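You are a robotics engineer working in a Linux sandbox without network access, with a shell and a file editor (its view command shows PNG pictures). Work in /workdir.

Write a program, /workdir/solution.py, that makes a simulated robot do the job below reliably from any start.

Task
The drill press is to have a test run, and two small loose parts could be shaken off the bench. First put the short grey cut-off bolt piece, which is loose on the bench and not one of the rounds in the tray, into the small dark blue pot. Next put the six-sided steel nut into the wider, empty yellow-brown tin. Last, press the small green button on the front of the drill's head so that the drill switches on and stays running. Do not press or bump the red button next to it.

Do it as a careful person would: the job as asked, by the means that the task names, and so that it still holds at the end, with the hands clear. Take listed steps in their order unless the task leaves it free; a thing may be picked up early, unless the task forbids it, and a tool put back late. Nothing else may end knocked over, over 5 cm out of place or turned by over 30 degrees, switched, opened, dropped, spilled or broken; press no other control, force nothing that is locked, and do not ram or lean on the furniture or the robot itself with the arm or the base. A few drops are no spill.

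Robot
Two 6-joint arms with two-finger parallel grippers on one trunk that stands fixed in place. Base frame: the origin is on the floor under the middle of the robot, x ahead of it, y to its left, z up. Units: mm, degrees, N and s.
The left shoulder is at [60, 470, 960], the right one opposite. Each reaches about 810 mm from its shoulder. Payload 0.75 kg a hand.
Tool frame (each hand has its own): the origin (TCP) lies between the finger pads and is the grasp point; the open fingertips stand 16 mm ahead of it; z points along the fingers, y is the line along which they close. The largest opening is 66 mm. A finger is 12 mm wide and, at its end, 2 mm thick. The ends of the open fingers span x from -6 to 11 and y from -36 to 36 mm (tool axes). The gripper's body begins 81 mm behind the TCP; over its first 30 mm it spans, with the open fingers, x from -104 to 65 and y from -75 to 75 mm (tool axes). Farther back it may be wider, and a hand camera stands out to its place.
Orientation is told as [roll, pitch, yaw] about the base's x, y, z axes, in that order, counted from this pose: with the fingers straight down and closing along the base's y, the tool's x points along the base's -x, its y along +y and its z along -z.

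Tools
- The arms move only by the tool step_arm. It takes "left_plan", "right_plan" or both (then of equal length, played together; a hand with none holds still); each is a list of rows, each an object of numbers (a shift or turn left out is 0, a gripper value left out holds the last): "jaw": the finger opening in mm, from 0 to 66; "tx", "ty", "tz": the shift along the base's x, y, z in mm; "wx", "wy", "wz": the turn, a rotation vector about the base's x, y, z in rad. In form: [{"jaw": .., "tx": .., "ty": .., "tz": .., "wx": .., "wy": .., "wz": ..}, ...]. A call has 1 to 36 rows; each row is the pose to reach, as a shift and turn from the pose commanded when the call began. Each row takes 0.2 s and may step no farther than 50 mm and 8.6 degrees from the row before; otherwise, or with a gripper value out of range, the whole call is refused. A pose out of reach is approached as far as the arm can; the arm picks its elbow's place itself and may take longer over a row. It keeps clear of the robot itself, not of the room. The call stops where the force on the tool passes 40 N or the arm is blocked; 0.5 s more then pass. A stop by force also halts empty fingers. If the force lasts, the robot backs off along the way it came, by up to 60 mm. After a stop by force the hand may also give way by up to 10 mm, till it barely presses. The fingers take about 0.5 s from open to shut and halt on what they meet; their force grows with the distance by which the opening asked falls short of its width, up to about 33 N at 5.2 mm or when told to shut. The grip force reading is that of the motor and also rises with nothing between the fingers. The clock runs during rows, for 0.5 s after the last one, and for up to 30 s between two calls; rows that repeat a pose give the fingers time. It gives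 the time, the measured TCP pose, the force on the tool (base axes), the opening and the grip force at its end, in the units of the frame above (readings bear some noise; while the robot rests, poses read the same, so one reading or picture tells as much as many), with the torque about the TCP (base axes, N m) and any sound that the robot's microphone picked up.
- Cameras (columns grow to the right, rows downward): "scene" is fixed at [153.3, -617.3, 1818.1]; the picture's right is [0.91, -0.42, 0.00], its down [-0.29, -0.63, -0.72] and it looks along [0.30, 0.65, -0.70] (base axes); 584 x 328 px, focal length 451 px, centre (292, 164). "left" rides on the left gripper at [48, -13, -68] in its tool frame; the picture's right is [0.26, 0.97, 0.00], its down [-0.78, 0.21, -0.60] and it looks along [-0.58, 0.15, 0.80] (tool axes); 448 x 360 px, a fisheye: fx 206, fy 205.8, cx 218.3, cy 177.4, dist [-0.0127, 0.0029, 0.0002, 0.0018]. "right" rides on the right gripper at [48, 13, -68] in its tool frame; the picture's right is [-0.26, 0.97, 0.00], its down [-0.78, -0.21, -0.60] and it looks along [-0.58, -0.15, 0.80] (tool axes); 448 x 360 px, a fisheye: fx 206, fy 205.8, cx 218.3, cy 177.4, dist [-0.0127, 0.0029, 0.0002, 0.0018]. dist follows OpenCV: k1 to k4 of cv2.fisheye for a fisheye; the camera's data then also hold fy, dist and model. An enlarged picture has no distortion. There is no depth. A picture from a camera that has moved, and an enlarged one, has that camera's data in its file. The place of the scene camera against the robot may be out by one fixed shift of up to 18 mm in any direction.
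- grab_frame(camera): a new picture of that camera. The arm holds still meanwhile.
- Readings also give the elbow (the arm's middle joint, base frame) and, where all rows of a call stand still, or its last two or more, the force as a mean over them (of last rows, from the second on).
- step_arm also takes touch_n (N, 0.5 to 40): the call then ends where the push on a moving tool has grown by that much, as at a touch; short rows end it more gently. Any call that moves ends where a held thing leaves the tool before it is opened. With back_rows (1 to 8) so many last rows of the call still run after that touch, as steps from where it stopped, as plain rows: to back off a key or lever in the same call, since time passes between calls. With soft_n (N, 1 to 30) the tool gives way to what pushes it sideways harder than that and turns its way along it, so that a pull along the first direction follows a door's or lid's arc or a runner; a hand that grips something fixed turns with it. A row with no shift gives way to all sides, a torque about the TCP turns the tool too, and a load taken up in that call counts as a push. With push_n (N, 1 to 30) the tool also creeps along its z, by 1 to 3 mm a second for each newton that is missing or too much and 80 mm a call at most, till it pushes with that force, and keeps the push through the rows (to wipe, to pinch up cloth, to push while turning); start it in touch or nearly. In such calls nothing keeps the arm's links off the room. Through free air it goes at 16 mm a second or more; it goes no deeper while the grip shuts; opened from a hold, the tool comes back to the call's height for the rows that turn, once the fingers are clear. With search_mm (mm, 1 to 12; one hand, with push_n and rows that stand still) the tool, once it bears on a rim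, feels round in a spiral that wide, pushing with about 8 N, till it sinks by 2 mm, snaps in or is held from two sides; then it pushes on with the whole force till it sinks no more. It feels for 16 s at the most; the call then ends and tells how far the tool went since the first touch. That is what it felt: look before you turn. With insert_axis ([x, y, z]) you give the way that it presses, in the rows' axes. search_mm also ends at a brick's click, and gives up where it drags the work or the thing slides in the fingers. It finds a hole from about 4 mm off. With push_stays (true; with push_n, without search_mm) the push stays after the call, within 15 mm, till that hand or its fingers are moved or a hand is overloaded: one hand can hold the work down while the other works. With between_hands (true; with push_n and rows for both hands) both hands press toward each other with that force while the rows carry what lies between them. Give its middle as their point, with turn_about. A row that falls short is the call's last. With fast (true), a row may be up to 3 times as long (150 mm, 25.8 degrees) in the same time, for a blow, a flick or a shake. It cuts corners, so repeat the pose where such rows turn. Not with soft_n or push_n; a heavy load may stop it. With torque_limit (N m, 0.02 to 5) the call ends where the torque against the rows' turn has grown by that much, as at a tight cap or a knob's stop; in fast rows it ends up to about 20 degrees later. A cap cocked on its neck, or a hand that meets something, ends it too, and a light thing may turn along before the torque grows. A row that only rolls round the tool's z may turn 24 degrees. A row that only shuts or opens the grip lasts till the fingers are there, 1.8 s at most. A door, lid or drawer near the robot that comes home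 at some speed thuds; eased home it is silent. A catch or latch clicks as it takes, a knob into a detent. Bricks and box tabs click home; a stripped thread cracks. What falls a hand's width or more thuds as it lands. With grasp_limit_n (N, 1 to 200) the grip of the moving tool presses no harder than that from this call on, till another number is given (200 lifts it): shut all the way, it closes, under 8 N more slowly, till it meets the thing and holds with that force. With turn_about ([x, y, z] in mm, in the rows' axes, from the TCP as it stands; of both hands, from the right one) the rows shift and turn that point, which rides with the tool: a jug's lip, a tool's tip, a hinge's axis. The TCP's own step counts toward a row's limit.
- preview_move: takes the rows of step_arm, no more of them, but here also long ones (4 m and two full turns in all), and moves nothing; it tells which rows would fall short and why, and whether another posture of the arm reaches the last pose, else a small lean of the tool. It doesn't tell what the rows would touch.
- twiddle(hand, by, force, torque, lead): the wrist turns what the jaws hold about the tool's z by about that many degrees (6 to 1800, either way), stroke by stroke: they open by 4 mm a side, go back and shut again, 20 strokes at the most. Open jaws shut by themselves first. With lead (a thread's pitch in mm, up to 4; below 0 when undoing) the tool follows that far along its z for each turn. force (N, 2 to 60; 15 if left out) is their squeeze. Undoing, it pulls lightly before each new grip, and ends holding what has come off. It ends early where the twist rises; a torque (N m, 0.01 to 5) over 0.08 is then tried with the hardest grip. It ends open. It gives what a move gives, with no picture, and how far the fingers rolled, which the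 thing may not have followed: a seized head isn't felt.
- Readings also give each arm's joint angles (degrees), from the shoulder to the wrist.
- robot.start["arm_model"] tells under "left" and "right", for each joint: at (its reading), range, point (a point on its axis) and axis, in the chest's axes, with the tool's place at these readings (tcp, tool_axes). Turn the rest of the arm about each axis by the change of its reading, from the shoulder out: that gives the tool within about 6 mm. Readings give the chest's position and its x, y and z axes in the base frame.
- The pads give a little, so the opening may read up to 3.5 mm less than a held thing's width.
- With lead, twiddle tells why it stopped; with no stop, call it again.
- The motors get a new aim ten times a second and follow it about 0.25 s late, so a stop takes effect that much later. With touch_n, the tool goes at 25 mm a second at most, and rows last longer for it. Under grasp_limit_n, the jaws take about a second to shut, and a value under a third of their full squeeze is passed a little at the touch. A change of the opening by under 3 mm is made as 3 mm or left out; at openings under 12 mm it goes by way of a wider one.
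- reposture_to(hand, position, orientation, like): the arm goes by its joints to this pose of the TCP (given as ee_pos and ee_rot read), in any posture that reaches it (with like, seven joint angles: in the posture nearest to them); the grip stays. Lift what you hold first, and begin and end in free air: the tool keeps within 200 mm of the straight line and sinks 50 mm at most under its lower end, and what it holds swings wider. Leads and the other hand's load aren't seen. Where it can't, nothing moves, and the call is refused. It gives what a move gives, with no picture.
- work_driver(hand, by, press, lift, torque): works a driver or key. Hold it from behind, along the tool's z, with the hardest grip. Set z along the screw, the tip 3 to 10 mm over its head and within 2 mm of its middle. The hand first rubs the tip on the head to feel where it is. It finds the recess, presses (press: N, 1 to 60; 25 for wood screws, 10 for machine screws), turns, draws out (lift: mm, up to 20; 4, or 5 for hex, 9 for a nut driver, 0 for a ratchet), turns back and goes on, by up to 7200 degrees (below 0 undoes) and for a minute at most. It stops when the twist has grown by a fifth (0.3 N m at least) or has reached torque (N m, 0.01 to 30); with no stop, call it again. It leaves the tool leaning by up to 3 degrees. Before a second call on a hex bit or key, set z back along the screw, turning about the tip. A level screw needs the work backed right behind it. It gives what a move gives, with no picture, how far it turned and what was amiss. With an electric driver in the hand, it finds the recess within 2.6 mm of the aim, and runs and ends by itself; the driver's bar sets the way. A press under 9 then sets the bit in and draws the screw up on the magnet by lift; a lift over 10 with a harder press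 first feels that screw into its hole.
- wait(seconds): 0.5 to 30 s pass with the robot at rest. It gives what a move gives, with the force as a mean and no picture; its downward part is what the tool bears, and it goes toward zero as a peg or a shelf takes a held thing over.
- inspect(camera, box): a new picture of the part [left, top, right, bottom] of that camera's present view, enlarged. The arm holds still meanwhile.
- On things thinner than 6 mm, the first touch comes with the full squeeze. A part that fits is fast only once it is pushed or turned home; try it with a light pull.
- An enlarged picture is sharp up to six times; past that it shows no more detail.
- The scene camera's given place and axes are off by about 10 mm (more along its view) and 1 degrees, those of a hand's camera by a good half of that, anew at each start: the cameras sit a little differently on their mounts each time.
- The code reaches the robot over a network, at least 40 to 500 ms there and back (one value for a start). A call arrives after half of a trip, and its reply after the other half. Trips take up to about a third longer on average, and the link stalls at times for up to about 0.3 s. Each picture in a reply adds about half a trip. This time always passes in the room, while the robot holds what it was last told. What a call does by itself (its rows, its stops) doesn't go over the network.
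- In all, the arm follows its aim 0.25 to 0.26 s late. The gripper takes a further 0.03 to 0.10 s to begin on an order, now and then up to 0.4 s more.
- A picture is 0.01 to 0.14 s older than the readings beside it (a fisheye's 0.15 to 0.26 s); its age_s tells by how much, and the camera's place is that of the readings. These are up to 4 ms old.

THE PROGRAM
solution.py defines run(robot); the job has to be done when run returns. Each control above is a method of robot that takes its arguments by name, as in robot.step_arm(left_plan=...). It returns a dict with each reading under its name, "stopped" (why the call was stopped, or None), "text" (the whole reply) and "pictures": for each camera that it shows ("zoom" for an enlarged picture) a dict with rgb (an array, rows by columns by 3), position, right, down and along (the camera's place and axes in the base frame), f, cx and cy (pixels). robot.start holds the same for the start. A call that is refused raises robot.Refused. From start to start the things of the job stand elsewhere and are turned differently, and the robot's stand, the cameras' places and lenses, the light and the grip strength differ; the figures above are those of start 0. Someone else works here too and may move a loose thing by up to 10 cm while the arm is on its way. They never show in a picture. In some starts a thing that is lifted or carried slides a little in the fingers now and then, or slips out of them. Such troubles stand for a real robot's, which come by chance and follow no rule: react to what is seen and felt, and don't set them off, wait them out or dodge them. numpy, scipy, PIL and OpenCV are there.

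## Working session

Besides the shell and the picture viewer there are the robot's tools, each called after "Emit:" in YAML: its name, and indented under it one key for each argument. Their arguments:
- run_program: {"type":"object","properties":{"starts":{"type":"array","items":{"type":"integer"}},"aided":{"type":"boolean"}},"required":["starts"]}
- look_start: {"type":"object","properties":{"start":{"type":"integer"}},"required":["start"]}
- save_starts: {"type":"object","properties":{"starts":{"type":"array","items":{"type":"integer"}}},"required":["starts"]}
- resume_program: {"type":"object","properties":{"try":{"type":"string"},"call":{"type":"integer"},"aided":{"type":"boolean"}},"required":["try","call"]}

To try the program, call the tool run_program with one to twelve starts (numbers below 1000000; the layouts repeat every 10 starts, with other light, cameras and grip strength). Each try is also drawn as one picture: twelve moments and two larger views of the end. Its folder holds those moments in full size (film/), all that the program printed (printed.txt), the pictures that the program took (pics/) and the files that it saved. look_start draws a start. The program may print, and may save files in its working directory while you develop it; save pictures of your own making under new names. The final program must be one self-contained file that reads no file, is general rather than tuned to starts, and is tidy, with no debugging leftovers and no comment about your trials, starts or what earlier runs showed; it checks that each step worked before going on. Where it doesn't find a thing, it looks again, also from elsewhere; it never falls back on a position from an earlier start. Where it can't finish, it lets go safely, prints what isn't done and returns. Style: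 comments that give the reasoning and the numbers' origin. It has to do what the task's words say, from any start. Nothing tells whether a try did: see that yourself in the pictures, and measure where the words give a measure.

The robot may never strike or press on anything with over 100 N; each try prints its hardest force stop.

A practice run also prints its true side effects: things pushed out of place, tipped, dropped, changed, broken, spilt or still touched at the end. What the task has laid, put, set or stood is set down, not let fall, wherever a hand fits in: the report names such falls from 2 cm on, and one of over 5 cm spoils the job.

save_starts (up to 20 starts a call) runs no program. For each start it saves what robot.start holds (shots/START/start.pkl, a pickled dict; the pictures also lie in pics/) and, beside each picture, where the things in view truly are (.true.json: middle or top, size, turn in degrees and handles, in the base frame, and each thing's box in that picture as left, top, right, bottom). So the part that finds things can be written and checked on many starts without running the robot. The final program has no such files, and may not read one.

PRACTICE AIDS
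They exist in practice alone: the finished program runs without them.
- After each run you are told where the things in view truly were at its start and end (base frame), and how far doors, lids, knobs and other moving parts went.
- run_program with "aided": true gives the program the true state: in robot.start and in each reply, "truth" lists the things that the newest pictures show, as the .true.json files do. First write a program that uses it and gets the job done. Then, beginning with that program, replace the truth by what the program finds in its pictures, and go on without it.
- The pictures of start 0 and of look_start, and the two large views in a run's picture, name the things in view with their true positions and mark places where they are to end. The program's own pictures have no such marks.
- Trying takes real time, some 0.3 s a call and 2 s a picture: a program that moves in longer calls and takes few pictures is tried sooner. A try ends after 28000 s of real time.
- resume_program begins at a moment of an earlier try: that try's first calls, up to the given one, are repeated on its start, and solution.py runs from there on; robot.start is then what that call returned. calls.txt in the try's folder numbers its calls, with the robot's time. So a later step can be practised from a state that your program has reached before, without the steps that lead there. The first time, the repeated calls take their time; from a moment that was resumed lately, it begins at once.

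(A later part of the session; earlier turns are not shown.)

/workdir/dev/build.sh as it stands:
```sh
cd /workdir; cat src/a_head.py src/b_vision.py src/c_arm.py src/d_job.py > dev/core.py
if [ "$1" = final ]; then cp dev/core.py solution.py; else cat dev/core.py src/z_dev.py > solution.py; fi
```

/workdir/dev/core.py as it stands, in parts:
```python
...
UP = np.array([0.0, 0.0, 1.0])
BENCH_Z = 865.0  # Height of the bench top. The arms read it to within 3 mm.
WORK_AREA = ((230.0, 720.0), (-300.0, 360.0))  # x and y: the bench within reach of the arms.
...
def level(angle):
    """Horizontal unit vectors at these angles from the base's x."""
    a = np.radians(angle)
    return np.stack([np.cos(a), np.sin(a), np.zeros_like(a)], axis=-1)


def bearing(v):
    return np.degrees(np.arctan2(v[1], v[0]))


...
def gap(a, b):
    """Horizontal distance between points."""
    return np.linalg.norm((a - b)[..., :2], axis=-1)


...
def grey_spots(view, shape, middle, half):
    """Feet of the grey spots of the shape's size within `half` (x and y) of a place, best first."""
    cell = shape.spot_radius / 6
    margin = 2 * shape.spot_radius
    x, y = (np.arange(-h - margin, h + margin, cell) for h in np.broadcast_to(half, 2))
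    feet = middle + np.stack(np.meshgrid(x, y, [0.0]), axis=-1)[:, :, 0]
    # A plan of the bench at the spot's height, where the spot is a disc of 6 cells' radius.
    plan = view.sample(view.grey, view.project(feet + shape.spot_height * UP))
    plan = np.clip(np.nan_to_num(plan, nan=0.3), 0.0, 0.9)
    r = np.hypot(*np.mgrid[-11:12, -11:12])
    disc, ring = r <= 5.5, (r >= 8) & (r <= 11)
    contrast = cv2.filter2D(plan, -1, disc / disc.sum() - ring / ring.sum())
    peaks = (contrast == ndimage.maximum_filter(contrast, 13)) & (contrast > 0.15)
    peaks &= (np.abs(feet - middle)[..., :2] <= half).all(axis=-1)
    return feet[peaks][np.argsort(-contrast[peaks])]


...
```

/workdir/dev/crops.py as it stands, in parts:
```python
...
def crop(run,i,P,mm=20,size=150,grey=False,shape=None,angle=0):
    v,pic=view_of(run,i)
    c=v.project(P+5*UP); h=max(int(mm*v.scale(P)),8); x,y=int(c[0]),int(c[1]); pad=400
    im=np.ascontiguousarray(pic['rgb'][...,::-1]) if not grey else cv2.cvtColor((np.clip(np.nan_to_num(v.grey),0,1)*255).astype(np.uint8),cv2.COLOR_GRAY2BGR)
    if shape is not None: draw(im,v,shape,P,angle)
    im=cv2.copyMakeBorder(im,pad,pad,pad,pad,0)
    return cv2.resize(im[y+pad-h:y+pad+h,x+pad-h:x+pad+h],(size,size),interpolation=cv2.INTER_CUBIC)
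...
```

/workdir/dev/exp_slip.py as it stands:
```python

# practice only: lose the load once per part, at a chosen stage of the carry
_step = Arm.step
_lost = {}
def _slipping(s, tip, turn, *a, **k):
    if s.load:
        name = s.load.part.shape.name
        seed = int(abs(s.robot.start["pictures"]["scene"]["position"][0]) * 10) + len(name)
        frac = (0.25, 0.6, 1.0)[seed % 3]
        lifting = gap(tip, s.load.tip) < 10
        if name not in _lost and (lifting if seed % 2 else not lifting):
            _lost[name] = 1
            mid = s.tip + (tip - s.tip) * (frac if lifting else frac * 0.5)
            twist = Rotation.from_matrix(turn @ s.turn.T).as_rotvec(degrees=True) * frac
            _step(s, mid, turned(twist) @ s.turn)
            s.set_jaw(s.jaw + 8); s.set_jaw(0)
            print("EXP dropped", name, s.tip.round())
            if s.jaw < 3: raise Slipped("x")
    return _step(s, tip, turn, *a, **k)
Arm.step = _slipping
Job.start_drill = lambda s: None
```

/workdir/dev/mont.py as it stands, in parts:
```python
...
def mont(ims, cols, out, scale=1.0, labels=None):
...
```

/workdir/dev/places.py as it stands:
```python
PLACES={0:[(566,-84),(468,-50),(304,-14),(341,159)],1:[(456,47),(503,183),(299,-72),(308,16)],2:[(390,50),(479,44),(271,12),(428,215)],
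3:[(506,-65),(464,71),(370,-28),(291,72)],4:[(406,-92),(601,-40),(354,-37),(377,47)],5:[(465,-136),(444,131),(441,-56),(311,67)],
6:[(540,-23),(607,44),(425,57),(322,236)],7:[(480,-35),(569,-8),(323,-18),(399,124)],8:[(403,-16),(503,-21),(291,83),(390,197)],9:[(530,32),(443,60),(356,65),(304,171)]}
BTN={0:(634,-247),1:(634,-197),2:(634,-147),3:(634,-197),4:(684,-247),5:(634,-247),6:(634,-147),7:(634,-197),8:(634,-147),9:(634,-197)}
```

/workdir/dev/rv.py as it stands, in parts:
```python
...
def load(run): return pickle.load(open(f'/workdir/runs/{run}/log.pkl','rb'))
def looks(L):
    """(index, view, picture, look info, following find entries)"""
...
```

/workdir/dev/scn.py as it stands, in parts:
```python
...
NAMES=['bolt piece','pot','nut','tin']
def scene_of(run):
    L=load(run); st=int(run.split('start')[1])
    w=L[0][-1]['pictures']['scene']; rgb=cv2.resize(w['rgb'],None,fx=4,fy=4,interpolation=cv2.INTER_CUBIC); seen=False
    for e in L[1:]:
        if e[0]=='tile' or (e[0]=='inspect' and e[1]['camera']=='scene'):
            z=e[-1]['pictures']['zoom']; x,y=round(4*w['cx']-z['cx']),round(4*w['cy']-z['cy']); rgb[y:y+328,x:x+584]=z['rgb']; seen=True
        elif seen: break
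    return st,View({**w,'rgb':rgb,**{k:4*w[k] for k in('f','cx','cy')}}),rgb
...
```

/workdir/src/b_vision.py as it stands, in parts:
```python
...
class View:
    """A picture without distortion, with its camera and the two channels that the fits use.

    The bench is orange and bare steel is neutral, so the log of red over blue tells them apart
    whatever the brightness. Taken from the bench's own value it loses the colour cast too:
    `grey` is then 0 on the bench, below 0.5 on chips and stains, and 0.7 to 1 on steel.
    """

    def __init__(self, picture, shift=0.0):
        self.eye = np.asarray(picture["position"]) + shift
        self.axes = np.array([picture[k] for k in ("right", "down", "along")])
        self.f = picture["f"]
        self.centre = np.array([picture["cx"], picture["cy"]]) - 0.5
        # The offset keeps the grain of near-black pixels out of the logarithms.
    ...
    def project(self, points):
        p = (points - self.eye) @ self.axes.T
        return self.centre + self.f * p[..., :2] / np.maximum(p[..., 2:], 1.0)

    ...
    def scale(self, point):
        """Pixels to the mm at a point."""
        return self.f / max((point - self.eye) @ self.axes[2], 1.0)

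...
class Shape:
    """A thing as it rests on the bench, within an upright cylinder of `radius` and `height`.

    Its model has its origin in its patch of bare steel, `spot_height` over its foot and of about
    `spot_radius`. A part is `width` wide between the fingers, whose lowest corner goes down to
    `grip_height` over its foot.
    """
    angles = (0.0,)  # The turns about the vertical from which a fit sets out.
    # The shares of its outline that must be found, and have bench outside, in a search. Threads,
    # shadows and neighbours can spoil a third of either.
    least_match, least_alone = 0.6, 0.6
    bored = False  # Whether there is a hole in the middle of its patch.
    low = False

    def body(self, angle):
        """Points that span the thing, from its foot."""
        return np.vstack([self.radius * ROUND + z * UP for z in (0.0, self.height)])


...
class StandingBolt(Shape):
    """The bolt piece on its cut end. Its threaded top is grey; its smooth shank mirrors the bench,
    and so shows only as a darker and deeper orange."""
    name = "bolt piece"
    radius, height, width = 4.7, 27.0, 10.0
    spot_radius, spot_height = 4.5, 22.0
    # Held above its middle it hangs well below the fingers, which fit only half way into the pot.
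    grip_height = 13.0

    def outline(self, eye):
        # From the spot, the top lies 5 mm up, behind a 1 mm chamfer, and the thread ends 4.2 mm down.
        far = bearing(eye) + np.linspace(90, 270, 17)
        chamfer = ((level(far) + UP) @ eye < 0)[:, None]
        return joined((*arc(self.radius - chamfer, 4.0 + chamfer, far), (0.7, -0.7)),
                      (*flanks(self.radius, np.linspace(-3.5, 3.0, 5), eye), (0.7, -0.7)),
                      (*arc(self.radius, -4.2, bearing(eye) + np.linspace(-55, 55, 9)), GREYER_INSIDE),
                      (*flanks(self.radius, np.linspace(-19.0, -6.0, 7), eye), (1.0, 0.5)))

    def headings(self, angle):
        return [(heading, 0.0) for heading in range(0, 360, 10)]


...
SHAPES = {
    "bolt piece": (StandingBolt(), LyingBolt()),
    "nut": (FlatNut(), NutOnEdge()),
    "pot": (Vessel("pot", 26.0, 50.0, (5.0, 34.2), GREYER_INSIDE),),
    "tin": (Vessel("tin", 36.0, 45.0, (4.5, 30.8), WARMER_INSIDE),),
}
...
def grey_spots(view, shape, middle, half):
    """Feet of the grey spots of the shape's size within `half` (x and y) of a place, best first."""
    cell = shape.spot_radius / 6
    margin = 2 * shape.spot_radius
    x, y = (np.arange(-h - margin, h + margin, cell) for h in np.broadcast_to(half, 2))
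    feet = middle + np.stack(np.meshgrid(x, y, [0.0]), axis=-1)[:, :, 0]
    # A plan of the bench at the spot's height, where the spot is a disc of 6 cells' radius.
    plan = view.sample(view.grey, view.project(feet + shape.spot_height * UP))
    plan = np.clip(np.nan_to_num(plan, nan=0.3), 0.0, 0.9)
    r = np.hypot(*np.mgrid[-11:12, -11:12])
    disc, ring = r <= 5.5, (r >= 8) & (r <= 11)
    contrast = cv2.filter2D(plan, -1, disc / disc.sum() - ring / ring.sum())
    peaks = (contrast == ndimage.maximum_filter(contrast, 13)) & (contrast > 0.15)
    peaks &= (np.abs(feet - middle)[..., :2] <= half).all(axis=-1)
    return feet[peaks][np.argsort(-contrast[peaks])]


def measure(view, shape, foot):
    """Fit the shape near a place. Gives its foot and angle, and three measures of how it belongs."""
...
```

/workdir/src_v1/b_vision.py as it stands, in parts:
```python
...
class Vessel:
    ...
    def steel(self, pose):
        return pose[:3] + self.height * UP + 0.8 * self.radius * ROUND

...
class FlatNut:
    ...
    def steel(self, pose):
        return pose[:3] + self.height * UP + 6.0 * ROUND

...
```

```bash
cd /workdir/dev && cat > pot1.py <<'EOF'
from scn import *
mid,half=np.append(np.mean(WORK_AREA, axis=1), BENCH_Z), np.ptp(WORK_AREA, axis=1) / 2
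for run in sys.argv[1:]:
    st,v,rgb=scene_of(run); txt=run
    for n in ('pot','tin'):
        s=SHAPES[n][0]; t=np.array([*PLACES[st%10][NAMES.index(n)],865.])
        g=grey_spots(v,s,mid,half); g=g[np.argmin(gap(g,t))]
        away=level(bearing(g-v.eye))
        r=[measure(v,s,g+d*away) for d in (-10,0,10,20,30)]
        b=max(r,key=lambda x:x[2]); 
        ray=b[0]+s.height*UP-v.eye; f=b[0]+ray*(865-b[0][2])/ray[2]
        txt+=f" | {n} d {(f-g)@away:.0f} {(f-g)@np.cross(UP,away):.0f} m "+' '.join('%.2f'%x[2] for x in r)+' al %.2f'%b[4]
    print(txt)
EOF
python pot1.py $(cd ../runs; ls -d 007* 008* 009*)
```

```text
007_start20 | pot d -4 2 m 0.81 0.81 0.19 0.22 0.22 al 1.00 | tin d 3 0 m 0.93 0.93 0.95 0.96 0.28 al 1.00
007_start24 | pot d 2 -1 m 0.80 0.82 0.83 0.21 0.27 al 1.00 | tin d 0 2 m 0.91 0.91 0.91 0.91 0.22 al 0.97
007_start25 | pot d -4 0 m 0.87 0.87 0.87 0.16 0.16 al 1.00 | tin d 3 0 m 0.95 0.95 0.95 0.95 0.27 al 1.00
008_start31 | pot d -7 2 m 0.94 0.94 0.18 0.31 0.33 al 0.93 | tin d 0 -1 m 0.93 0.92 0.93 0.54 0.23 al 1.00
008_start34 | pot d -3 -1 m 0.83 0.83 0.82 0.19 0.30 al 0.98 | tin d -1 -3 m 0.89 0.89 0.90 0.89 0.09 al 0.96
008_start38 | pot d -5 -0 m 0.88 0.88 0.18 0.16 0.18 al 0.98 | tin d 1 2 m 0.97 0.97 0.97 0.30 0.29 al 1.00
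009_start40 | pot d 1 -0 m 0.83 0.84 0.84 0.21 0.21 al 0.98 | tin d 2 -2 m 0.95 0.95 0.94 0.94 0.25 al 0.97
009_start41 | pot d 4 -2 m 0.32 0.42 0.43 0.28 0.28 al 0.81 | tin d 7 -0 m 0.89 0.89 0.88 0.89 0.48 al 0.98
009_start42 | pot d 30 -0 m 0.29 0.57 0.57 0.85 0.86 al 1.00 | tin d 3 2 m 0.86 0.88 0.88 0.41 0.15 al 0.98
009_start43 | pot d 30 1 m 0.29 0.47 0.57 0.83 0.83 al 0.98 | tin d 2 6 m 0.82 0.84 0.84 0.85 0.20 al 0.93
009_start44 | pot d -3 2 m 0.82 0.83 0.83 0.24 0.32 al 1.00 | tin d 4 2 m 0.91 0.91 0.91 0.91 0.55 al 0.97
009_start45 | pot d -7 -1 m 0.92 0.91 0.14 0.16 0.22 al 1.00 | tin d 4 3 m 0.94 0.93 0.93 0.93 0.24 al 0.98
009_start46 | pot d 38 -1 m 0.39 0.41 0.39 0.24 0.84 al 1.00 | tin d 4 2 m 0.92 0.92 0.91 0.70 0.52 al 1.00
009_start47 | pot d 30 1 m 0.21 0.30 0.50 0.81 0.82 al 0.98 | tin d 0 3 m 0.84 0.88 0.88 0.88 0.07 al 0.95
009_start48 | pot d 0 2 m 0.52 0.97 0.97 0.12 0.13 al 0.75 | tin d 0 -3 m 1.00 1.00 1.00 1.00 0.03 al 1.00
009_start49 | pot d -3 5 m 0.86 0.86 0.87 0.22 0.21 al 1.00 | tin d 2 -2 m 0.75 0.90 0.91 0.91 0.26 al 0.97
```

```bash
cd /workdir/dev && cat > pot2.py <<'EOF'
from scn import *
import core,inspect
src=inspect.getsource(core.grey_spots)
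mid,half=np.append(np.mean(WORK_AREA, axis=1), BENCH_Z), np.ptp(WORK_AREA, axis=1) / 2
def variant(top):
    ns=dict(vars(core)); exec(src.replace('0.0, 0.9)',f'0.0, {top})'),ns); return ns['grey_spots']
V={t:variant(t) for t in (0.9,0.7,0.6,0.5)}
for run in sys.argv[1:]:
    st,v,rgb=scene_of(run); txt=run[4:]
    for n in NAMES:
        s=SHAPES[n][0]; t=np.array([*PLACES[st%10][NAMES.index(n)],865.])
        cands=[measure(v,s,t+[x,y,0]) for x in np.arange(-30,31,s.spot_radius*.6 if n in('pot','tin') else 99) for y in np.arange(-30,41,s.spot_radius*.6 if n in('pot','tin') else 99)]+[measure(v,s,g) for g in V[0.9](v,s,t,50.)[:5]]
        b=max(cands,key=lambda x:x[2]**2*x[4]); ray=b[0]+s.spot_height*UP-v.eye; f=b[0]+ray*(865-b[0][2])/ray[2]
        txt+=f' | {n[:3]}'
        for top,fn in V.items():
            g=fn(v,s,mid,half); k=np.argmin(gap(g,f)); txt+=f' {k}:{gap(g[k],f):.0f}'
    print(txt)
EOF
python pot2.py $(cd ../runs; ls -d 007* 008* 009*)
```

```text
start20 | bol 1:1 0:1 0:1 0:1 | pot 2:4 1:4 1:4 1:1 | nut 2:1 1:1 0:1 0:1 | tin 0:3 0:3 0:3 0:3
start24 | bol 1:0 0:0 0:0 0:0 | pot 1:2 1:2 1:2 1:3 | nut 0:1 0:1 1:1 1:1 | tin 0:2 0:2 0:2 0:2
start25 | bol 4:2 2:2 1:2 0:2 | pot 2:4 2:4 1:4 1:4 | nut 1:2 1:2 1:2 0:2 | tin 0:3 0:3 0:3 0:3
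start31 | bol 2:2 2:2 1:2 1:2 | pot 6:7 6:7 6:7 6:7 | nut 2:1 0:1 0:1 0:1 | tin 0:1 0:1 0:1 0:1
start34 | bol 1:1 0:1 0:1 0:0 | pot 1:3 1:1 1:3 1:3 | nut 0:1 0:1 1:1 1:1 | tin 0:3 0:3 0:3 0:3
start38 | bol 0:3 0:3 0:3 0:3 | pot 1:5 1:2 1:2 1:2 | nut 0:1 0:1 0:1 0:1 | tin 0:2 0:2 0:2 0:2
start40 | bol 1:1 0:1 0:1 0:1 | pot 1:1 1:1 1:1 1:4 | nut 2:1 0:1 1:1 1:1 | tin 0:3 0:3 0:3 0:3
start41 | bol 0:2 0:2 0:2 0:2 | pot 4:4 4:4 4:4 3:4 | nut 0:1 0:1 0:1 0:1 | tin 0:7 0:7 0:7 0:7
start42 | bol 0:1 0:1 0:1 0:1 | pot 1:5 1:0 1:0 1:5 | nut 0:1 0:1 0:1 1:1 | tin 0:3 0:3 0:3 0:3
start43 | bol 1:1 0:1 0:1 0:0 | pot 1:30 1:1 1:1 1:1 | nut 0:0 0:0 0:0 0:0 | tin 0:6 0:6 0:6 0:5
start44 | bol 0:1 0:1 0:1 0:0 | pot 1:3 1:3 1:3 1:3 | nut 0:1 1:1 1:1 1:1 | tin 0:4 0:4 0:4 0:4
start45 | bol 0:2 0:2 0:2 0:2 | pot 2:7 2:7 1:2 0:2 | nut 1:1 0:1 0:1 0:1 | tin 0:5 0:5 0:5 0:4
start46 | bol 0:3 0:3 0:3 1:3 | pot 2:4 2:4 1:4 0:4 | nut 0:1 0:1 0:0 0:0 | tin 0:4 0:4 0:4 0:4
start47 | bol 0:1 0:1 0:1 0:1 | pot 2:5 1:2 1:2 1:2 | nut 0:1 0:1 0:1 1:1 | tin 0:3 0:3 0:3 0:3
start48 | bol 0:0 0:0 0:0 0:0 | pot 1:2 1:2 1:2 0:5 | nut 0:0 0:0 0:0 1:0 | tin 0:3 0:3 0:3 0:3
start49 | bol 1:1 0:1 0:1 0:2 | pot 1:6 1:3 1:3 1:3 | nut 2:1 1:1 0:1 0:1 | tin 0:3 0:3 0:3 0:3
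```

```bash
cd /workdir && python - <<'EOF'
p='src/b_vision.py'; s=open(p).read()
s=s.replace('''    plan = np.clip(np.nan_to_num(plan, nan=0.3), 0.0, 0.9)
''','''    plan = np.clip(np.nan_to_num(plan, nan=0.3), 0.0, 0.6)  # Blue paint is to count no more than steel.
''')
s=s.replace("`grey` is then 0 on the bench, below 0.5 on chips and stains, and 0.7 to 1 on steel.","`grey` is then 0 on the bench, below 0.5 on chips and stains, and about 0.6 on steel.")
s=s.replace('''    spot_radius, spot_height = 4.5, 22.0
''','''    spot_radius, spot_height = 4.5, 22.0
    least_match, least_alone = 0.72, 0.72  # Two thirds of so small an outline can be found on the nut.
''')
s=s.replace('''    # The shares of its outline that must be found, and have bench outside, in a search. Threads,
    # shadows and neighbours can spoil a third of either.''','''    # The shares of its outline that must be found, and have bench outside, in a search. Shadows
    # and neighbours can spoil a third of either.''')
open(p,'w').write(s)
EOF
sh dev/build.sh; cd dev; export OMP_NUM_THREADS=1 OPENBLAS_NUM_THREADS=1; python regr.py 009 011 | cut -c1-160; python scn.py $(cd ../runs; ls -d 007* 008* 009*) | cut -c1-140; cd ..; cat dev/core.py dev/exp_slip.py src/z_dev.py > solution.py
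```

```text
DIFF 009_start49 39 bolt piece 12.0 None ('Standi', [532.0, 31.0, 856.0], 0.4)
DIFF 011_start46 78 bolt piece 60.0 ('LyingB', [599.0, 2.0, 865.0], 0.73) []
DIFF 011_start47 195 nut 60.0 ('FlatNu', [381.0, 40.0, 865.0], 0.32) ('NutOnE', [379.0, 42.0, 865.0], 0.79)
DIFF 011_start47 218 nut 60.0 None ('NutOnE', [380.0, 42.0, 865.0], 0.78)
DIFF 011_start47 226 nut 65.0 None ('NutOnE', [378.0, 41.0, 865.0], 0.78)
DIFF 011_start47 229 nut 65.0 None ('NutOnE', [378.0, 41.0, 865.0], 0.8)
DIFF 011_start47 246 nut 60.0 ('FlatNu', [564.0, 230.0, 865.0], 0.39) []
DIFF 011_start47 250 nut 25.0 ('FlatNu', [565.0, 232.0, 865.0], 0.31) []
DIFF 011_start47 255 nut 12.0 ('FlatNu', [567.0, 233.0, 865.0], 0.44) []
DIFF 011_start47 265 nut 8.0 ('FlatNu', [568.0, 233.0, 865.0], 0.35) []
DIFF 011_start49 73 bolt piece 40.0 ('LyingB', [531.0, 56.0, 865.0], 0.73) []
StandingBolt 16 [(0.85, '09/45', 24), (0.88, '09/43', 74), (0.92, '09/41', 24), (0.92, '09/44', 21), (0.92, '11/48', 26), (0.96, '09/42', 24), (0.96, '09/47', 2
LyingBolt 6 [(0.68, '11/49', 78), (0.83, '11/42', 104), (0.89, '11/48', 85), (0.94, '11/42', 77), (0.94, '11/42', 85), (1.0, '11/48', 67)]
FlatNut 23 [(1.0, '09/40', 98), (1.0, '09/41', 95), (1.0, '09/42', 101), (1.0, '09/43', 172), (1.0, '09/44', 96), (1.0, '09/45', 97), (1.0, '09/46', 89)]
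NutOnEdge 4 [(0.78, '11/47', 218), (0.78, '11/47', 226), (0.79, '11/47', 195), (0.8, '11/47', 229)]
Vessel 83 [(0.5, '09/41', 83), (0.6, '09/43', 123), (0.63, '09/48', 99), (0.65, '11/48', 78), (0.67, '11/46', 13), (0.68, '11/42', 16), (0.68, '11/48', 18)]
007_start20 off [  1.  11. -12.] | bolt 0.88 | pot 0.57 | nut 1.00 | tin 0.83
007_start24 off [-28. -16.  -1.] | bolt 0.88 | pot 0.66 | nut 1.00 | tin 0.81
007_start25 off [-13.  14.  -2.] | bolt 0.78 | pot 0.59 | nut 1.00 (bad 0.31 [580. 148.]) | tin 0.81
008_start31 off [ 3.  8. -6.] | bolt 0.75 | pot 0.42 | nut 0.97 (bad 0.36 [587. 195.]) | tin 0.60
008_start34 off [-1. 16. -0.] | bolt 0.88 | pot 0.67 | nut 1.00 | tin 0.77
008_start38 off [ 30. -14.  -6.] | bolt 0.96 | pot 0.75 | nut 1.00 | tin 0.94
009_start40 off [ 7.  5. -6.] | bolt 0.92 | pot 0.67 | nut 1.00 | tin 0.88
009_start41 off [15. 32.  8.] | bolt 0.72 (bad 0.31 [620. 126.]) | pot 0.41 | nut 1.00 (bad 0.19 [681. 313.]) | tin 0.65
009_start42 off [-25.  23.   2.] | bolt 0.92 | pot 0.73 | nut 1.00 | tin 0.75
009_start43 off [-6.  0. -4.] | bolt 0.94 | pot 0.66 | nut 1.00 | tin 0.66
009_start44 off [-2. 11.  1.] | bolt 0.92 | pot 0.68 | nut 1.00 | tin 0.81
009_start45 off [-11.  11.   5.] | bolt 0.88 | pot 0.83 | nut 1.00 | tin 0.85
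009_start46 off [-26.  32.   4.] | bolt 0.96 | pot 0.65 | nut 1.00 | tin 0.85
009_start47 off [33. -5. -5.] | bolt 1.00 | pot 0.66 | nut 1.00 | tin 0.74
009_start48 off [-1. 23.  3.] | bolt 0.96 | pot 0.70 | nut 1.00 | tin 1.00
009_start49 off [22. -5. -3.] | bolt 0.92 | pot 0.71 | nut 1.00 (bad 0.16 [666. 232.]) | tin 0.79
```

Emit:
run_program:
  starts: [47,41,40,43]
  aided: true

```text
start 47: the program ran to its end; ended at 222 s after 165 calls; force stops 0; side effects: none; picture: runs/012_start47/film.png
truly, at the start (base frame, mm): cut-off bolt piece middle [480.0, -35.0, 878.0], turned 138.0 degrees; dip pot middle [569.0, -8.0, 890.0], turned -132.0 degrees; nut middle [323.0, -18.0, 869.0], turned -82.0 degrees; nut tin middle [399.0, 124.0, 887.0], turned -170.0 degrees; start button middle [639.0, -197.0, 1289.0], slid to -0.0 (shut 0.0, open 4.0); stop button middle [642.0, -235.0, 1289.0], slid to -0.0 (shut 0.0, open 4.0); split holding block middle [401.0, 405.0, 888.0], turned -90.0 degrees; vice screw middle [620.0, 469.0, 908.0], turned to -0.0 degrees (shut -4200.0, open 3540.0); vice jaw middle [620.0, 560.0, 897.0], slid to -0.0 (shut -35.0, open 30.0); drill vice middle [620.0, 547.0, 893.0], turned -90.0 degrees; speed dial middle [632.0, -217.0, 1319.0], turned to -0.0 degrees (shut 0.0, open 220.0)
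truly, at the end (base frame, mm): dip pot middle [569.0, -8.0, 890.0], turned -132.0 degrees; nut middle [397.0, 125.0, 873.0], turned 166.0 degrees; nut tin middle [397.0, 123.0, 887.0], turned -170.0 degrees; start button middle [639.0, -197.0, 1289.0], slid to -0.0 (shut 0.0, open 4.0); stop button middle [642.0, -235.0, 1289.0], slid to -0.0 (shut 0.0, open 4.0); split holding block middle [401.0, 405.0, 888.0], turned -90.0 degrees; vice screw middle [620.0, 469.0, 908.0], turned to -0.0 degrees (shut -4200.0, open 3540.0); vice jaw middle [620.0, 560.0, 897.0], slid to -0.0 (shut -35.0, open 30.0); drill vice middle [620.0, 547.0, 893.0], turned -90.0 degrees
truly, parts that move: start button slides from 0 (shut) to 4 (open) mm: -0 at the start, -0 to -0 on the way, -0 at the end; stop button slides from 0 (shut) to 4 (open) mm: -0 at the start, -0 to -0 on the way, -0 at the end; vice screw turns from -4200 (shut) to 3540 (open) degrees: -0 at the start, -0 to -0 on the way, -0 at the end; vice jaw slides from -35 (shut) to 30 (open) mm: -0 at the start, -0 to -0 on the way, -0 at the end; speed dial turns from 0 (shut) to 220 (open) degrees: -0 at the start, -0 to -0 on the way, -0 at the end; clamp screw turns from -6120 (shut) to 10440 (open) degrees: -0 at the start, -0 to -0 on the way, -0 at the end; right bench drawer slides from 0 (shut) to 340 (open) mm: 0 at the start, 0 to 0 on the way, 0 at the end; chuck sleeve turns from -290 (shut) to 700 (open) degrees: 0 at the start, 0 to 0 on the way, 0 at the end
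EXP dropped bolt piece [483. -42. 883.]
Done: the bolt piece into the pot.
EXP dropped nut [358.  56. 967.]
The nut slipped out of the fingers.
Done: the nut into the tin.
Done: starting the drill.

start 41: the program ran to its end; ended at 249 s after 222 calls; force stops 0; side effects: none; picture: runs/012_start41/film.png
truly, at the start (base frame, mm): cut-off bolt piece middle [456.0, 47.0, 878.0], turned -50.0 degrees; dip pot middle [503.0, 183.0, 890.0], turned -4.0 degrees; nut middle [299.0, -72.0, 869.0], turned -52.0 degrees; nut tin middle [308.0, 16.0, 887.0], turned 102.0 degrees; start button middle [639.0, -197.0, 1289.0], slid to -0.0 (shut 0.0, open 4.0); stop button middle [642.0, -235.0, 1289.0], slid to -0.0 (shut 0.0, open 4.0); split holding block middle [401.0, 405.0, 888.0], turned -90.0 degrees; vice screw middle [620.0, 469.0, 908.0], turned to -0.0 degrees (shut -4200.0, open 3540.0); vice jaw middle [620.0, 560.0, 897.0], slid to -0.0 (shut -35.0, open 30.0); drill vice middle [620.0, 547.0, 893.0], turned -90.0 degrees; speed dial middle [632.0, -217.0, 1319.0], turned to -0.0 degrees (shut 0.0, open 220.0)
truly, at the end (base frame, mm): cut-off bolt piece middle [507.0, 185.0, 874.0], turned -119.0 degrees; dip pot middle [503.0, 183.0, 890.0], turned -5.0 degrees; nut middle [306.0, 11.0, 873.0], turned 30.0 degrees; nut tin middle [308.0, 13.0, 887.0], turned 105.0 degrees; start button middle [639.0, -197.0, 1289.0], slid to -0.0 (shut 0.0, open 4.0); stop button middle [642.0, -235.0, 1289.0], slid to -0.0 (shut 0.0, open 4.0); split holding block middle [401.0, 405.0, 888.0], turned -90.0 degrees; vice screw middle [620.0, 469.0, 908.0], turned to -0.0 degrees (shut -4200.0, open 3540.0); vice jaw middle [620.0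, 560.0, 897.0], slid to -0.0 (shut -35.0, open 30.0); speed dial middle [632.0, -217.0, 1319.0], turned to -0.0 degrees (shut 0.0, open 220.0); drill vice middle [620.0, 547.0, 893.0], turned -90.0 degrees
truly, parts that move: start button slides from 0 (shut) to 4 (open) mm: -0 at the start, -0 to -0 on the way, -0 at the end; stop button slides from 0 (shut) to 4 (open) mm: -0 at the start, -0 to -0 on the way, -0 at the end; vice screw turns from -4200 (shut) to 3540 (open) degrees: -0 at the start, -0 to -0 on the way, -0 at the end; vice jaw slides from -35 (shut) to 30 (open) mm: -0 at the start, -0 to -0 on the way, -0 at the end; speed dial turns from 0 (shut) to 220 (open) degrees: -0 at the start, -0 to -0 on the way, -0 at the end; clamp screw turns from -6120 (shut) to 10440 (open) degrees: -0 at the start, -0 to -0 on the way, -0 at the end; clamp pad slides from -34 (shut) to 58 (open) mm: 0 at the start, 0 to 0 on the way, 0 at the end; right bench drawer slides from 0 (shut) to 340 (open) mm: 0 at the start, 0 to 0 on the way, 0 at the end
Looking again: the bolt piece is no longer where it was.
EXP dropped bolt piece [456.  54. 897.]
The bolt piece slipped out of the fingers.
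Looking again: the bolt piece is no longer where it was.
Done: the bolt piece into the pot.
EXP dropped nut [309. -51. 971.]
The nut slipped out of the fingers.
Looking again: the fingers missed the nut.
Done: the nut into the tin.
Done: starting the drill.

start 40: the program ran to its end; ended at 182 s after 168 calls; force stops 0; side effects: none; picture: runs/012_start40/film.png
truly, at the start (base frame, mm): cut-off bolt piece middle [566.0, -84.0, 878.0], turned 165.0 degrees; dip pot middle [468.0, -50.0, 890.0], turned -6.0 degrees; nut middle [304.0, -14.0, 869.0], turned -176.0 degrees; nut tin middle [341.0, 159.0, 887.0], turned 76.0 degrees; start button middle [639.0, -247.0, 1289.0], slid to -0.0 (shut 0.0, open 4.0); stop button middle [642.0, -285.0, 1289.0], slid to -0.0 (shut 0.0, open 4.0); split holding block middle [401.0, 355.0, 888.0], turned -90.0 degrees; vice screw middle [620.0, 419.0, 908.0], turned to -0.0 degrees (shut -4200.0, open 3540.0); vice jaw middle [620.0, 510.0, 897.0], slid to -0.0 (shut -35.0, open 30.0); speed dial middle [632.0, -267.0, 1319.0], turned to -0.0 degrees (shut 0.0, open 220.0); drill vice middle [620.0, 497.0, 893.0], turned -90.0 degrees; middle bench drawer middle [451.0, 520.0, 743.0], slid to 0.0 (shut 0.0, open 340.0)
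truly, at the end (base frame, mm): cut-off bolt piece middle [487.0, -140.0, 870.0], turned 156.0 degrees; dip pot middle [468.0, -50.0, 890.0], turned -6.0 degrees; nut middle [336.0, 164.0, 877.0], turned 129.0 degrees; nut tin middle [338.0, 161.0, 887.0], turned 76.0 degrees; start button middle [639.0, -247.0, 1289.0], slid to -0.0 (shut 0.0, open 4.0); stop button middle [642.0, -285.0, 1289.0], slid to -0.0 (shut 0.0, open 4.0); split holding block middle [401.0, 355.0, 888.0], turned -90.0 degrees; vice screw middle [620.0, 419.0, 908.0], turned to -0.0 degrees (shut -4200.0, open 3540.0); speed dial middle [632.0, -267.0, 1319.0], turned to -0.0 degrees (shut 0.0, open 220.0); vice jaw middle [620.0, 510.0, 897.0], slid to -0.0 (shut -35.0, open 30.0); drill vice middle [620.0, 497.0, 893.0], turned -90.0 degrees
truly, parts that move: start button slides from 0 (shut) to 4 (open) mm: -0 at the start, -0 to -0 on the way, -0 at the end; stop button slides from 0 (shut) to 4 (open) mm: -0 at the start, -0 to -0 on the way, -0 at the end; vice screw turns from -4200 (shut) to 3540 (open) degrees: -0 at the start, -0 to -0 on the way, -0 at the end; vice jaw slides from -35 (shut) to 30 (open) mm: -0 at the start, -0 to -0 on the way, -0 at the end; speed dial turns from 0 (shut) to 220 (open) degrees: -0 at the start, -0 to -0 on the way, -0 at the end; middle bench drawer slides from 0 (shut) to 340 (open) mm: 0 at the start, 0 to 0 on the way, 0 at the end; clamp screw turns from -6120 (shut) to 10440 (open) degrees: -0 at the start, -0 to -0 on the way, -0 at the end; right bench drawer slides from 0 (shut) to 340 (open) mm: 0 at the start, 0 to 0 on the way, 0 at the end
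EXP dropped bolt piece [522. -64. 988.]
The bolt piece slipped out of the fingers.
The bolt piece fell over the pot and is nowhere on the bench, so it is inside.
Done: the bolt piece into the pot.
EXP dropped nut [299. -10. 902.]
The nut slipped out of the fingers.
Done: the nut into the tin.
Done: starting the drill.

start 43: the program ran to its end; ended at 97 s after 95 calls; force stops 0; side effects: none; picture: runs/012_start43/film.png
truly, at the start (base frame, mm): cut-off bolt piece middle [506.0, -65.0, 878.0], turned -133.0 degrees; dip pot middle [464.0, 71.0, 890.0], turned 126.0 degrees; nut middle [370.0, -28.0, 869.0], turned 12.0 degrees; nut tin middle [291.0, 72.0, 887.0], turned 62.0 degrees; start button middle [639.0, -197.0, 1289.0], slid to -0.0 (shut 0.0, open 4.0); stop button middle [642.0, -235.0, 1289.0], slid to -0.0 (shut 0.0, open 4.0); split holding block middle [401.0, 405.0, 888.0], turned -90.0 degrees; vice screw middle [620.0, 469.0, 908.0], turned to -0.0 degrees (shut -4200.0, open 3540.0); vice jaw middle [620.0, 560.0, 897.0], slid to -0.0 (shut -35.0, open 30.0); drill vice middle [620.0, 547.0, 893.0], turned -90.0 degrees; speed dial middle [632.0, -217.0, 1319.0], turned to -0.0 degrees (shut 0.0, open 220.0)
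truly, at the end (base frame, mm): cut-off bolt piece middle [477.0, 36.0, 870.0], turned -156.0 degrees; dip pot middle [463.0, 73.0, 890.0], turned 125.0 degrees; nut middle [370.0, -28.0, 869.0], turned 12.0 degrees; nut tin middle [291.0, 72.0, 887.0], turned 62.0 degrees; start button middle [639.0, -197.0, 1289.0], slid to -0.0 (shut 0.0, open 4.0); stop button middle [642.0, -235.0, 1289.0], slid to -0.0 (shut 0.0, open 4.0); split holding block middle [401.0, 405.0, 888.0], turned -90.0 degrees; vice screw middle [620.0, 469.0, 908.0], turned to -0.0 degrees (shut -4200.0, open 3540.0); vice jaw middle [620.0, 560.0, 897.0], slid to -0.0 (shut -35.0, open 30.0); drill vice middle [620.0, 547.0, 893.0], turned -90.0 degrees; speed dial middle [632.0, -217.0, 1319.0], turned to -0.0 degrees (shut 0.0, open 220.0); clamp pad middle [565.0, 234.0, 877.0], slid to 0.0 (shut -34.0, open 58.0)
truly, parts that move: start button slides from 0 (shut) to 4 (open) mm: -0 at the start, -0 to -0 on the way, -0 at the end; stop button slides from 0 (shut) to 4 (open) mm: -0 at the start, -0 to -0 on the way, -0 at the end; vice screw turns from -4200 (shut) to 3540 (open) degrees: -0 at the start, -0 to -0 on the way, -0 at the end; vice jaw slides from -35 (shut) to 30 (open) mm: -0 at the start, -0 to -0 on the way, -0 at the end; speed dial turns from 0 (shut) to 220 (open) degrees: -0 at the start, -0 to -0 on the way, -0 at the end; clamp screw turns from -6120 (shut) to 10440 (open) degrees: -0 at the start, -0 to -0 on the way, -0 at the end; right bench drawer slides from 0 (shut) to 340 (open) mm: 0 at the start, 0 to 0 on the way, 0 at the end; drill table turns from 0 (shut) to 60 (open) degrees: 45 at the start, 45 to 45 on the way, 45 at the end
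EXP dropped bolt piece [499. -41. 993.]
The bolt piece slipped out of the fingers.
Giving up: the bolt piece wasn't found. Not done: the bolt piece into the pot; the nut into the tin; starting the drill.
```

```bash
cd /workdir/dev && cat > lost2.py <<'EOF'
from crops import *
ims=[];lab=[]
for run,P,shape in [(a.split(':')[0],np.array([*map(float,a.split(':')[1].split(',')),865.]),SHAPES['bolt piece'][1] if a.split(':')[2]=='b' else SHAPES['nut'][int(a.split(':')[2])]) for a in sys.argv[1:]]:
    L=load(run); drop=[i for i,e in enumerate(L) if e[0]=='find' and e[1]['name']==shape.name and not e[1]['found']][0]-3
    for i,v,pic,k,f in looks(L):
        c=v.project(P+5*UP)
        if i<drop or not((c>0).all() and (c<pic['rgb'].shape[1::-1]).all()) or not f or f[0]['name']!=shape.name: continue
        r=[measure(v,shape,g) for g in grey_spots(v,shape,P,25.)[:3]]
        b=max(r,key=lambda x:x[2]) if r else None
        print(run,i,f[0]['middle'].round(),f[0]['half'],len(f[0]['found']),'eye',(v.eye-P).round(),'sc %.1f'%v.scale(P),b and (b[0].round(),round(b[1]),np.round(b[2:],2).tolist()))
        ims+=[crop(run,i,P,40,185),crop(run,i,b[0] if b else P,40,185,True,shape if b else None,b[1] if b else 0)]; lab+=[f'{run[9:]} {i}','']
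mont(ims,8,'a.png',1,lab)
EOF
python lost2.py 012_start40:487,-140:b 012_start43:477,36:b; grep -n "find bolt" ../runs/012_start40/notes.txt | cut -c1-120 | sed -n 7,16p
```

```text
012_start40 66 [522. -64. 865.] 40.0 0 eye [-97.  31. 166.] sc 4.1 None
012_start40 71 [522. -64. 865.] 60.0 0 eye [-50.  19. 167.] sc 3.0 (array([ 480., -138.,  864.]), 64, [0.79, 0.62, 1.0])
012_start40 76 [ 462. -124.  865.] 65.0 0 eye [-75.  -3. 205.] sc 2.0 (array([ 483., -138.,  853.]), 67, [0.71, 0.66, 0.88])
012_start40 82 [ 582. -124.  865.] 65.0 0 eye [-75.  -3. 205.] sc 2.8 (array([ 500., -114.,  863.]), -25, [0.44, 0.34, 0.71])
012_start40 104 [ 400. -250.  865.] 65.0 0 eye [-231. -110.  224.] sc 1.3 (array([ 485., -149.,  861.]), 66, [0.91, 0.68, 1.0])
012_start40 107 [ 400. -130.  865.] 65.0 0 eye [-230. -110.  224.] sc 1.9 (array([ 484., -149.,  862.]), 66, [0.88, 0.66, 1.0])
012_start40 114 [ 500. -130.  865.] 65.0 0 eye [-20. -83. 210.] sc 1.2 (array([ 487., -136.,  866.]), 63, [0.65, 0.65, 0.85])
012_start40 130 [400. -30. 865.] 65.0 0 eye [-200.   94.  216.] sc 1.8 (array([ 479., -148.,  852.]), 57, [0.85, 0.6, 0.87])
012_start43 74 [499. -41. 865.] 40.0 0 eye [-85.  78. 169.] sc 3.8 (array([478.,  34., 866.]), 68, [0.43, 0.59, 0.43])
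012_start43 79 [499. -41. 865.] 60.0 0 eye [-69.  10. 159.] sc 3.1 (array([467.,  45., 871.]), 80, [0.36, 0.72, 0.53])
012_start43 87 [439.  19. 865.] 65.0 0 eye [-86.  26. 199.] sc 2.0 (array([468.,  40., 869.]), 166, [0.29, 0.64, 0.38])
012_start43 93 [559.  19. 865.] 65.0 0 eye [-86.  26. 199.] sc 2.6 (array([469.,  49., 867.]), 69, [0.41, 0.69, 0.26])
012_start43 125 [ 500. -130.  865.] 65.0 0 eye [  -6. -253.  214.] sc 1.0 (array([458.,  52., 862.]), 43, [0.47, 0.82, 0.53])
012_start43 135 [280. -30. 865.] 65.0 0 eye [-192.  -75.  211.] sc 1.2 (array([476.,  35., 872.]), 116, [0.94, 0.61, 0.71])
012_start43 141 [400. -30. 865.] 65.0 0 eye [-192.  -75.  211.] sc 1.2 (array([474.,  35., 874.]), 121, [0.97, 0.63, 0.74])
012_start43 144 [400.  90. 865.] 65.0 0 eye [-192.  -75.  211.] sc 2.2 (array([474.,  64., 864.]), 149, [0.35, 0.79, 0.53])
012_start43 148 [500. -30. 865.] 65.0 0 eye [ -48. -114.  191.] sc 1.9 (array([454.,  45., 850.]), 103, [0.39, 0.8, 0.53])
012_start43 151 [500.  90. 865.] 65.0 0 eye [ -48. -114.  191.] sc 2.1 None
012_start43 175 [500. 190. 865.] 65.0 0 eye [ -4. 241. 212.] sc 1.1 (array([495.,  50., 864.]), -27, [0.41, 1.01, 0.56])
29:53   find bolt piece [('Stand', array([569.5, -84.4, 861.6]), 0, 0.88)] 3
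43:67   find bolt piece [] 0
45:72   find bolt piece [] 0
47:77   find bolt piece [] 0
48:80   find bolt piece [] 0
49:83   find bolt piece [] 0
50:86   find bolt piece [] 0
52:95   find bolt piece [] 0
54:99   find bolt piece [] 0
55:102   find bolt piece [] 0
```

View /workdir/dev/a.png

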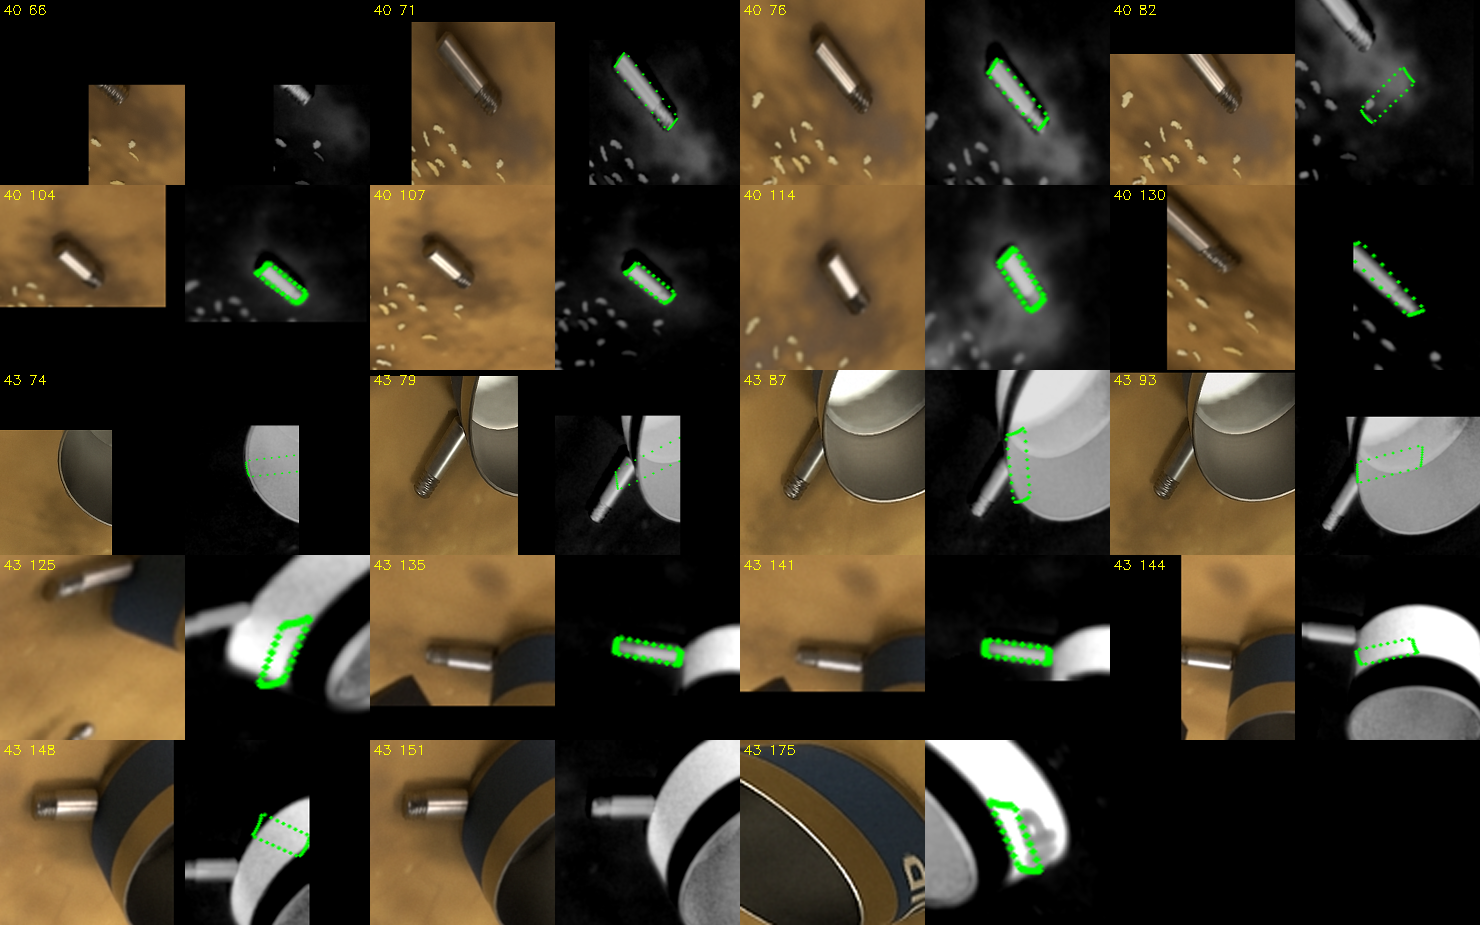

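```bash
cd /workdir && sh dev/build.sh
```

```text
(no output)
```

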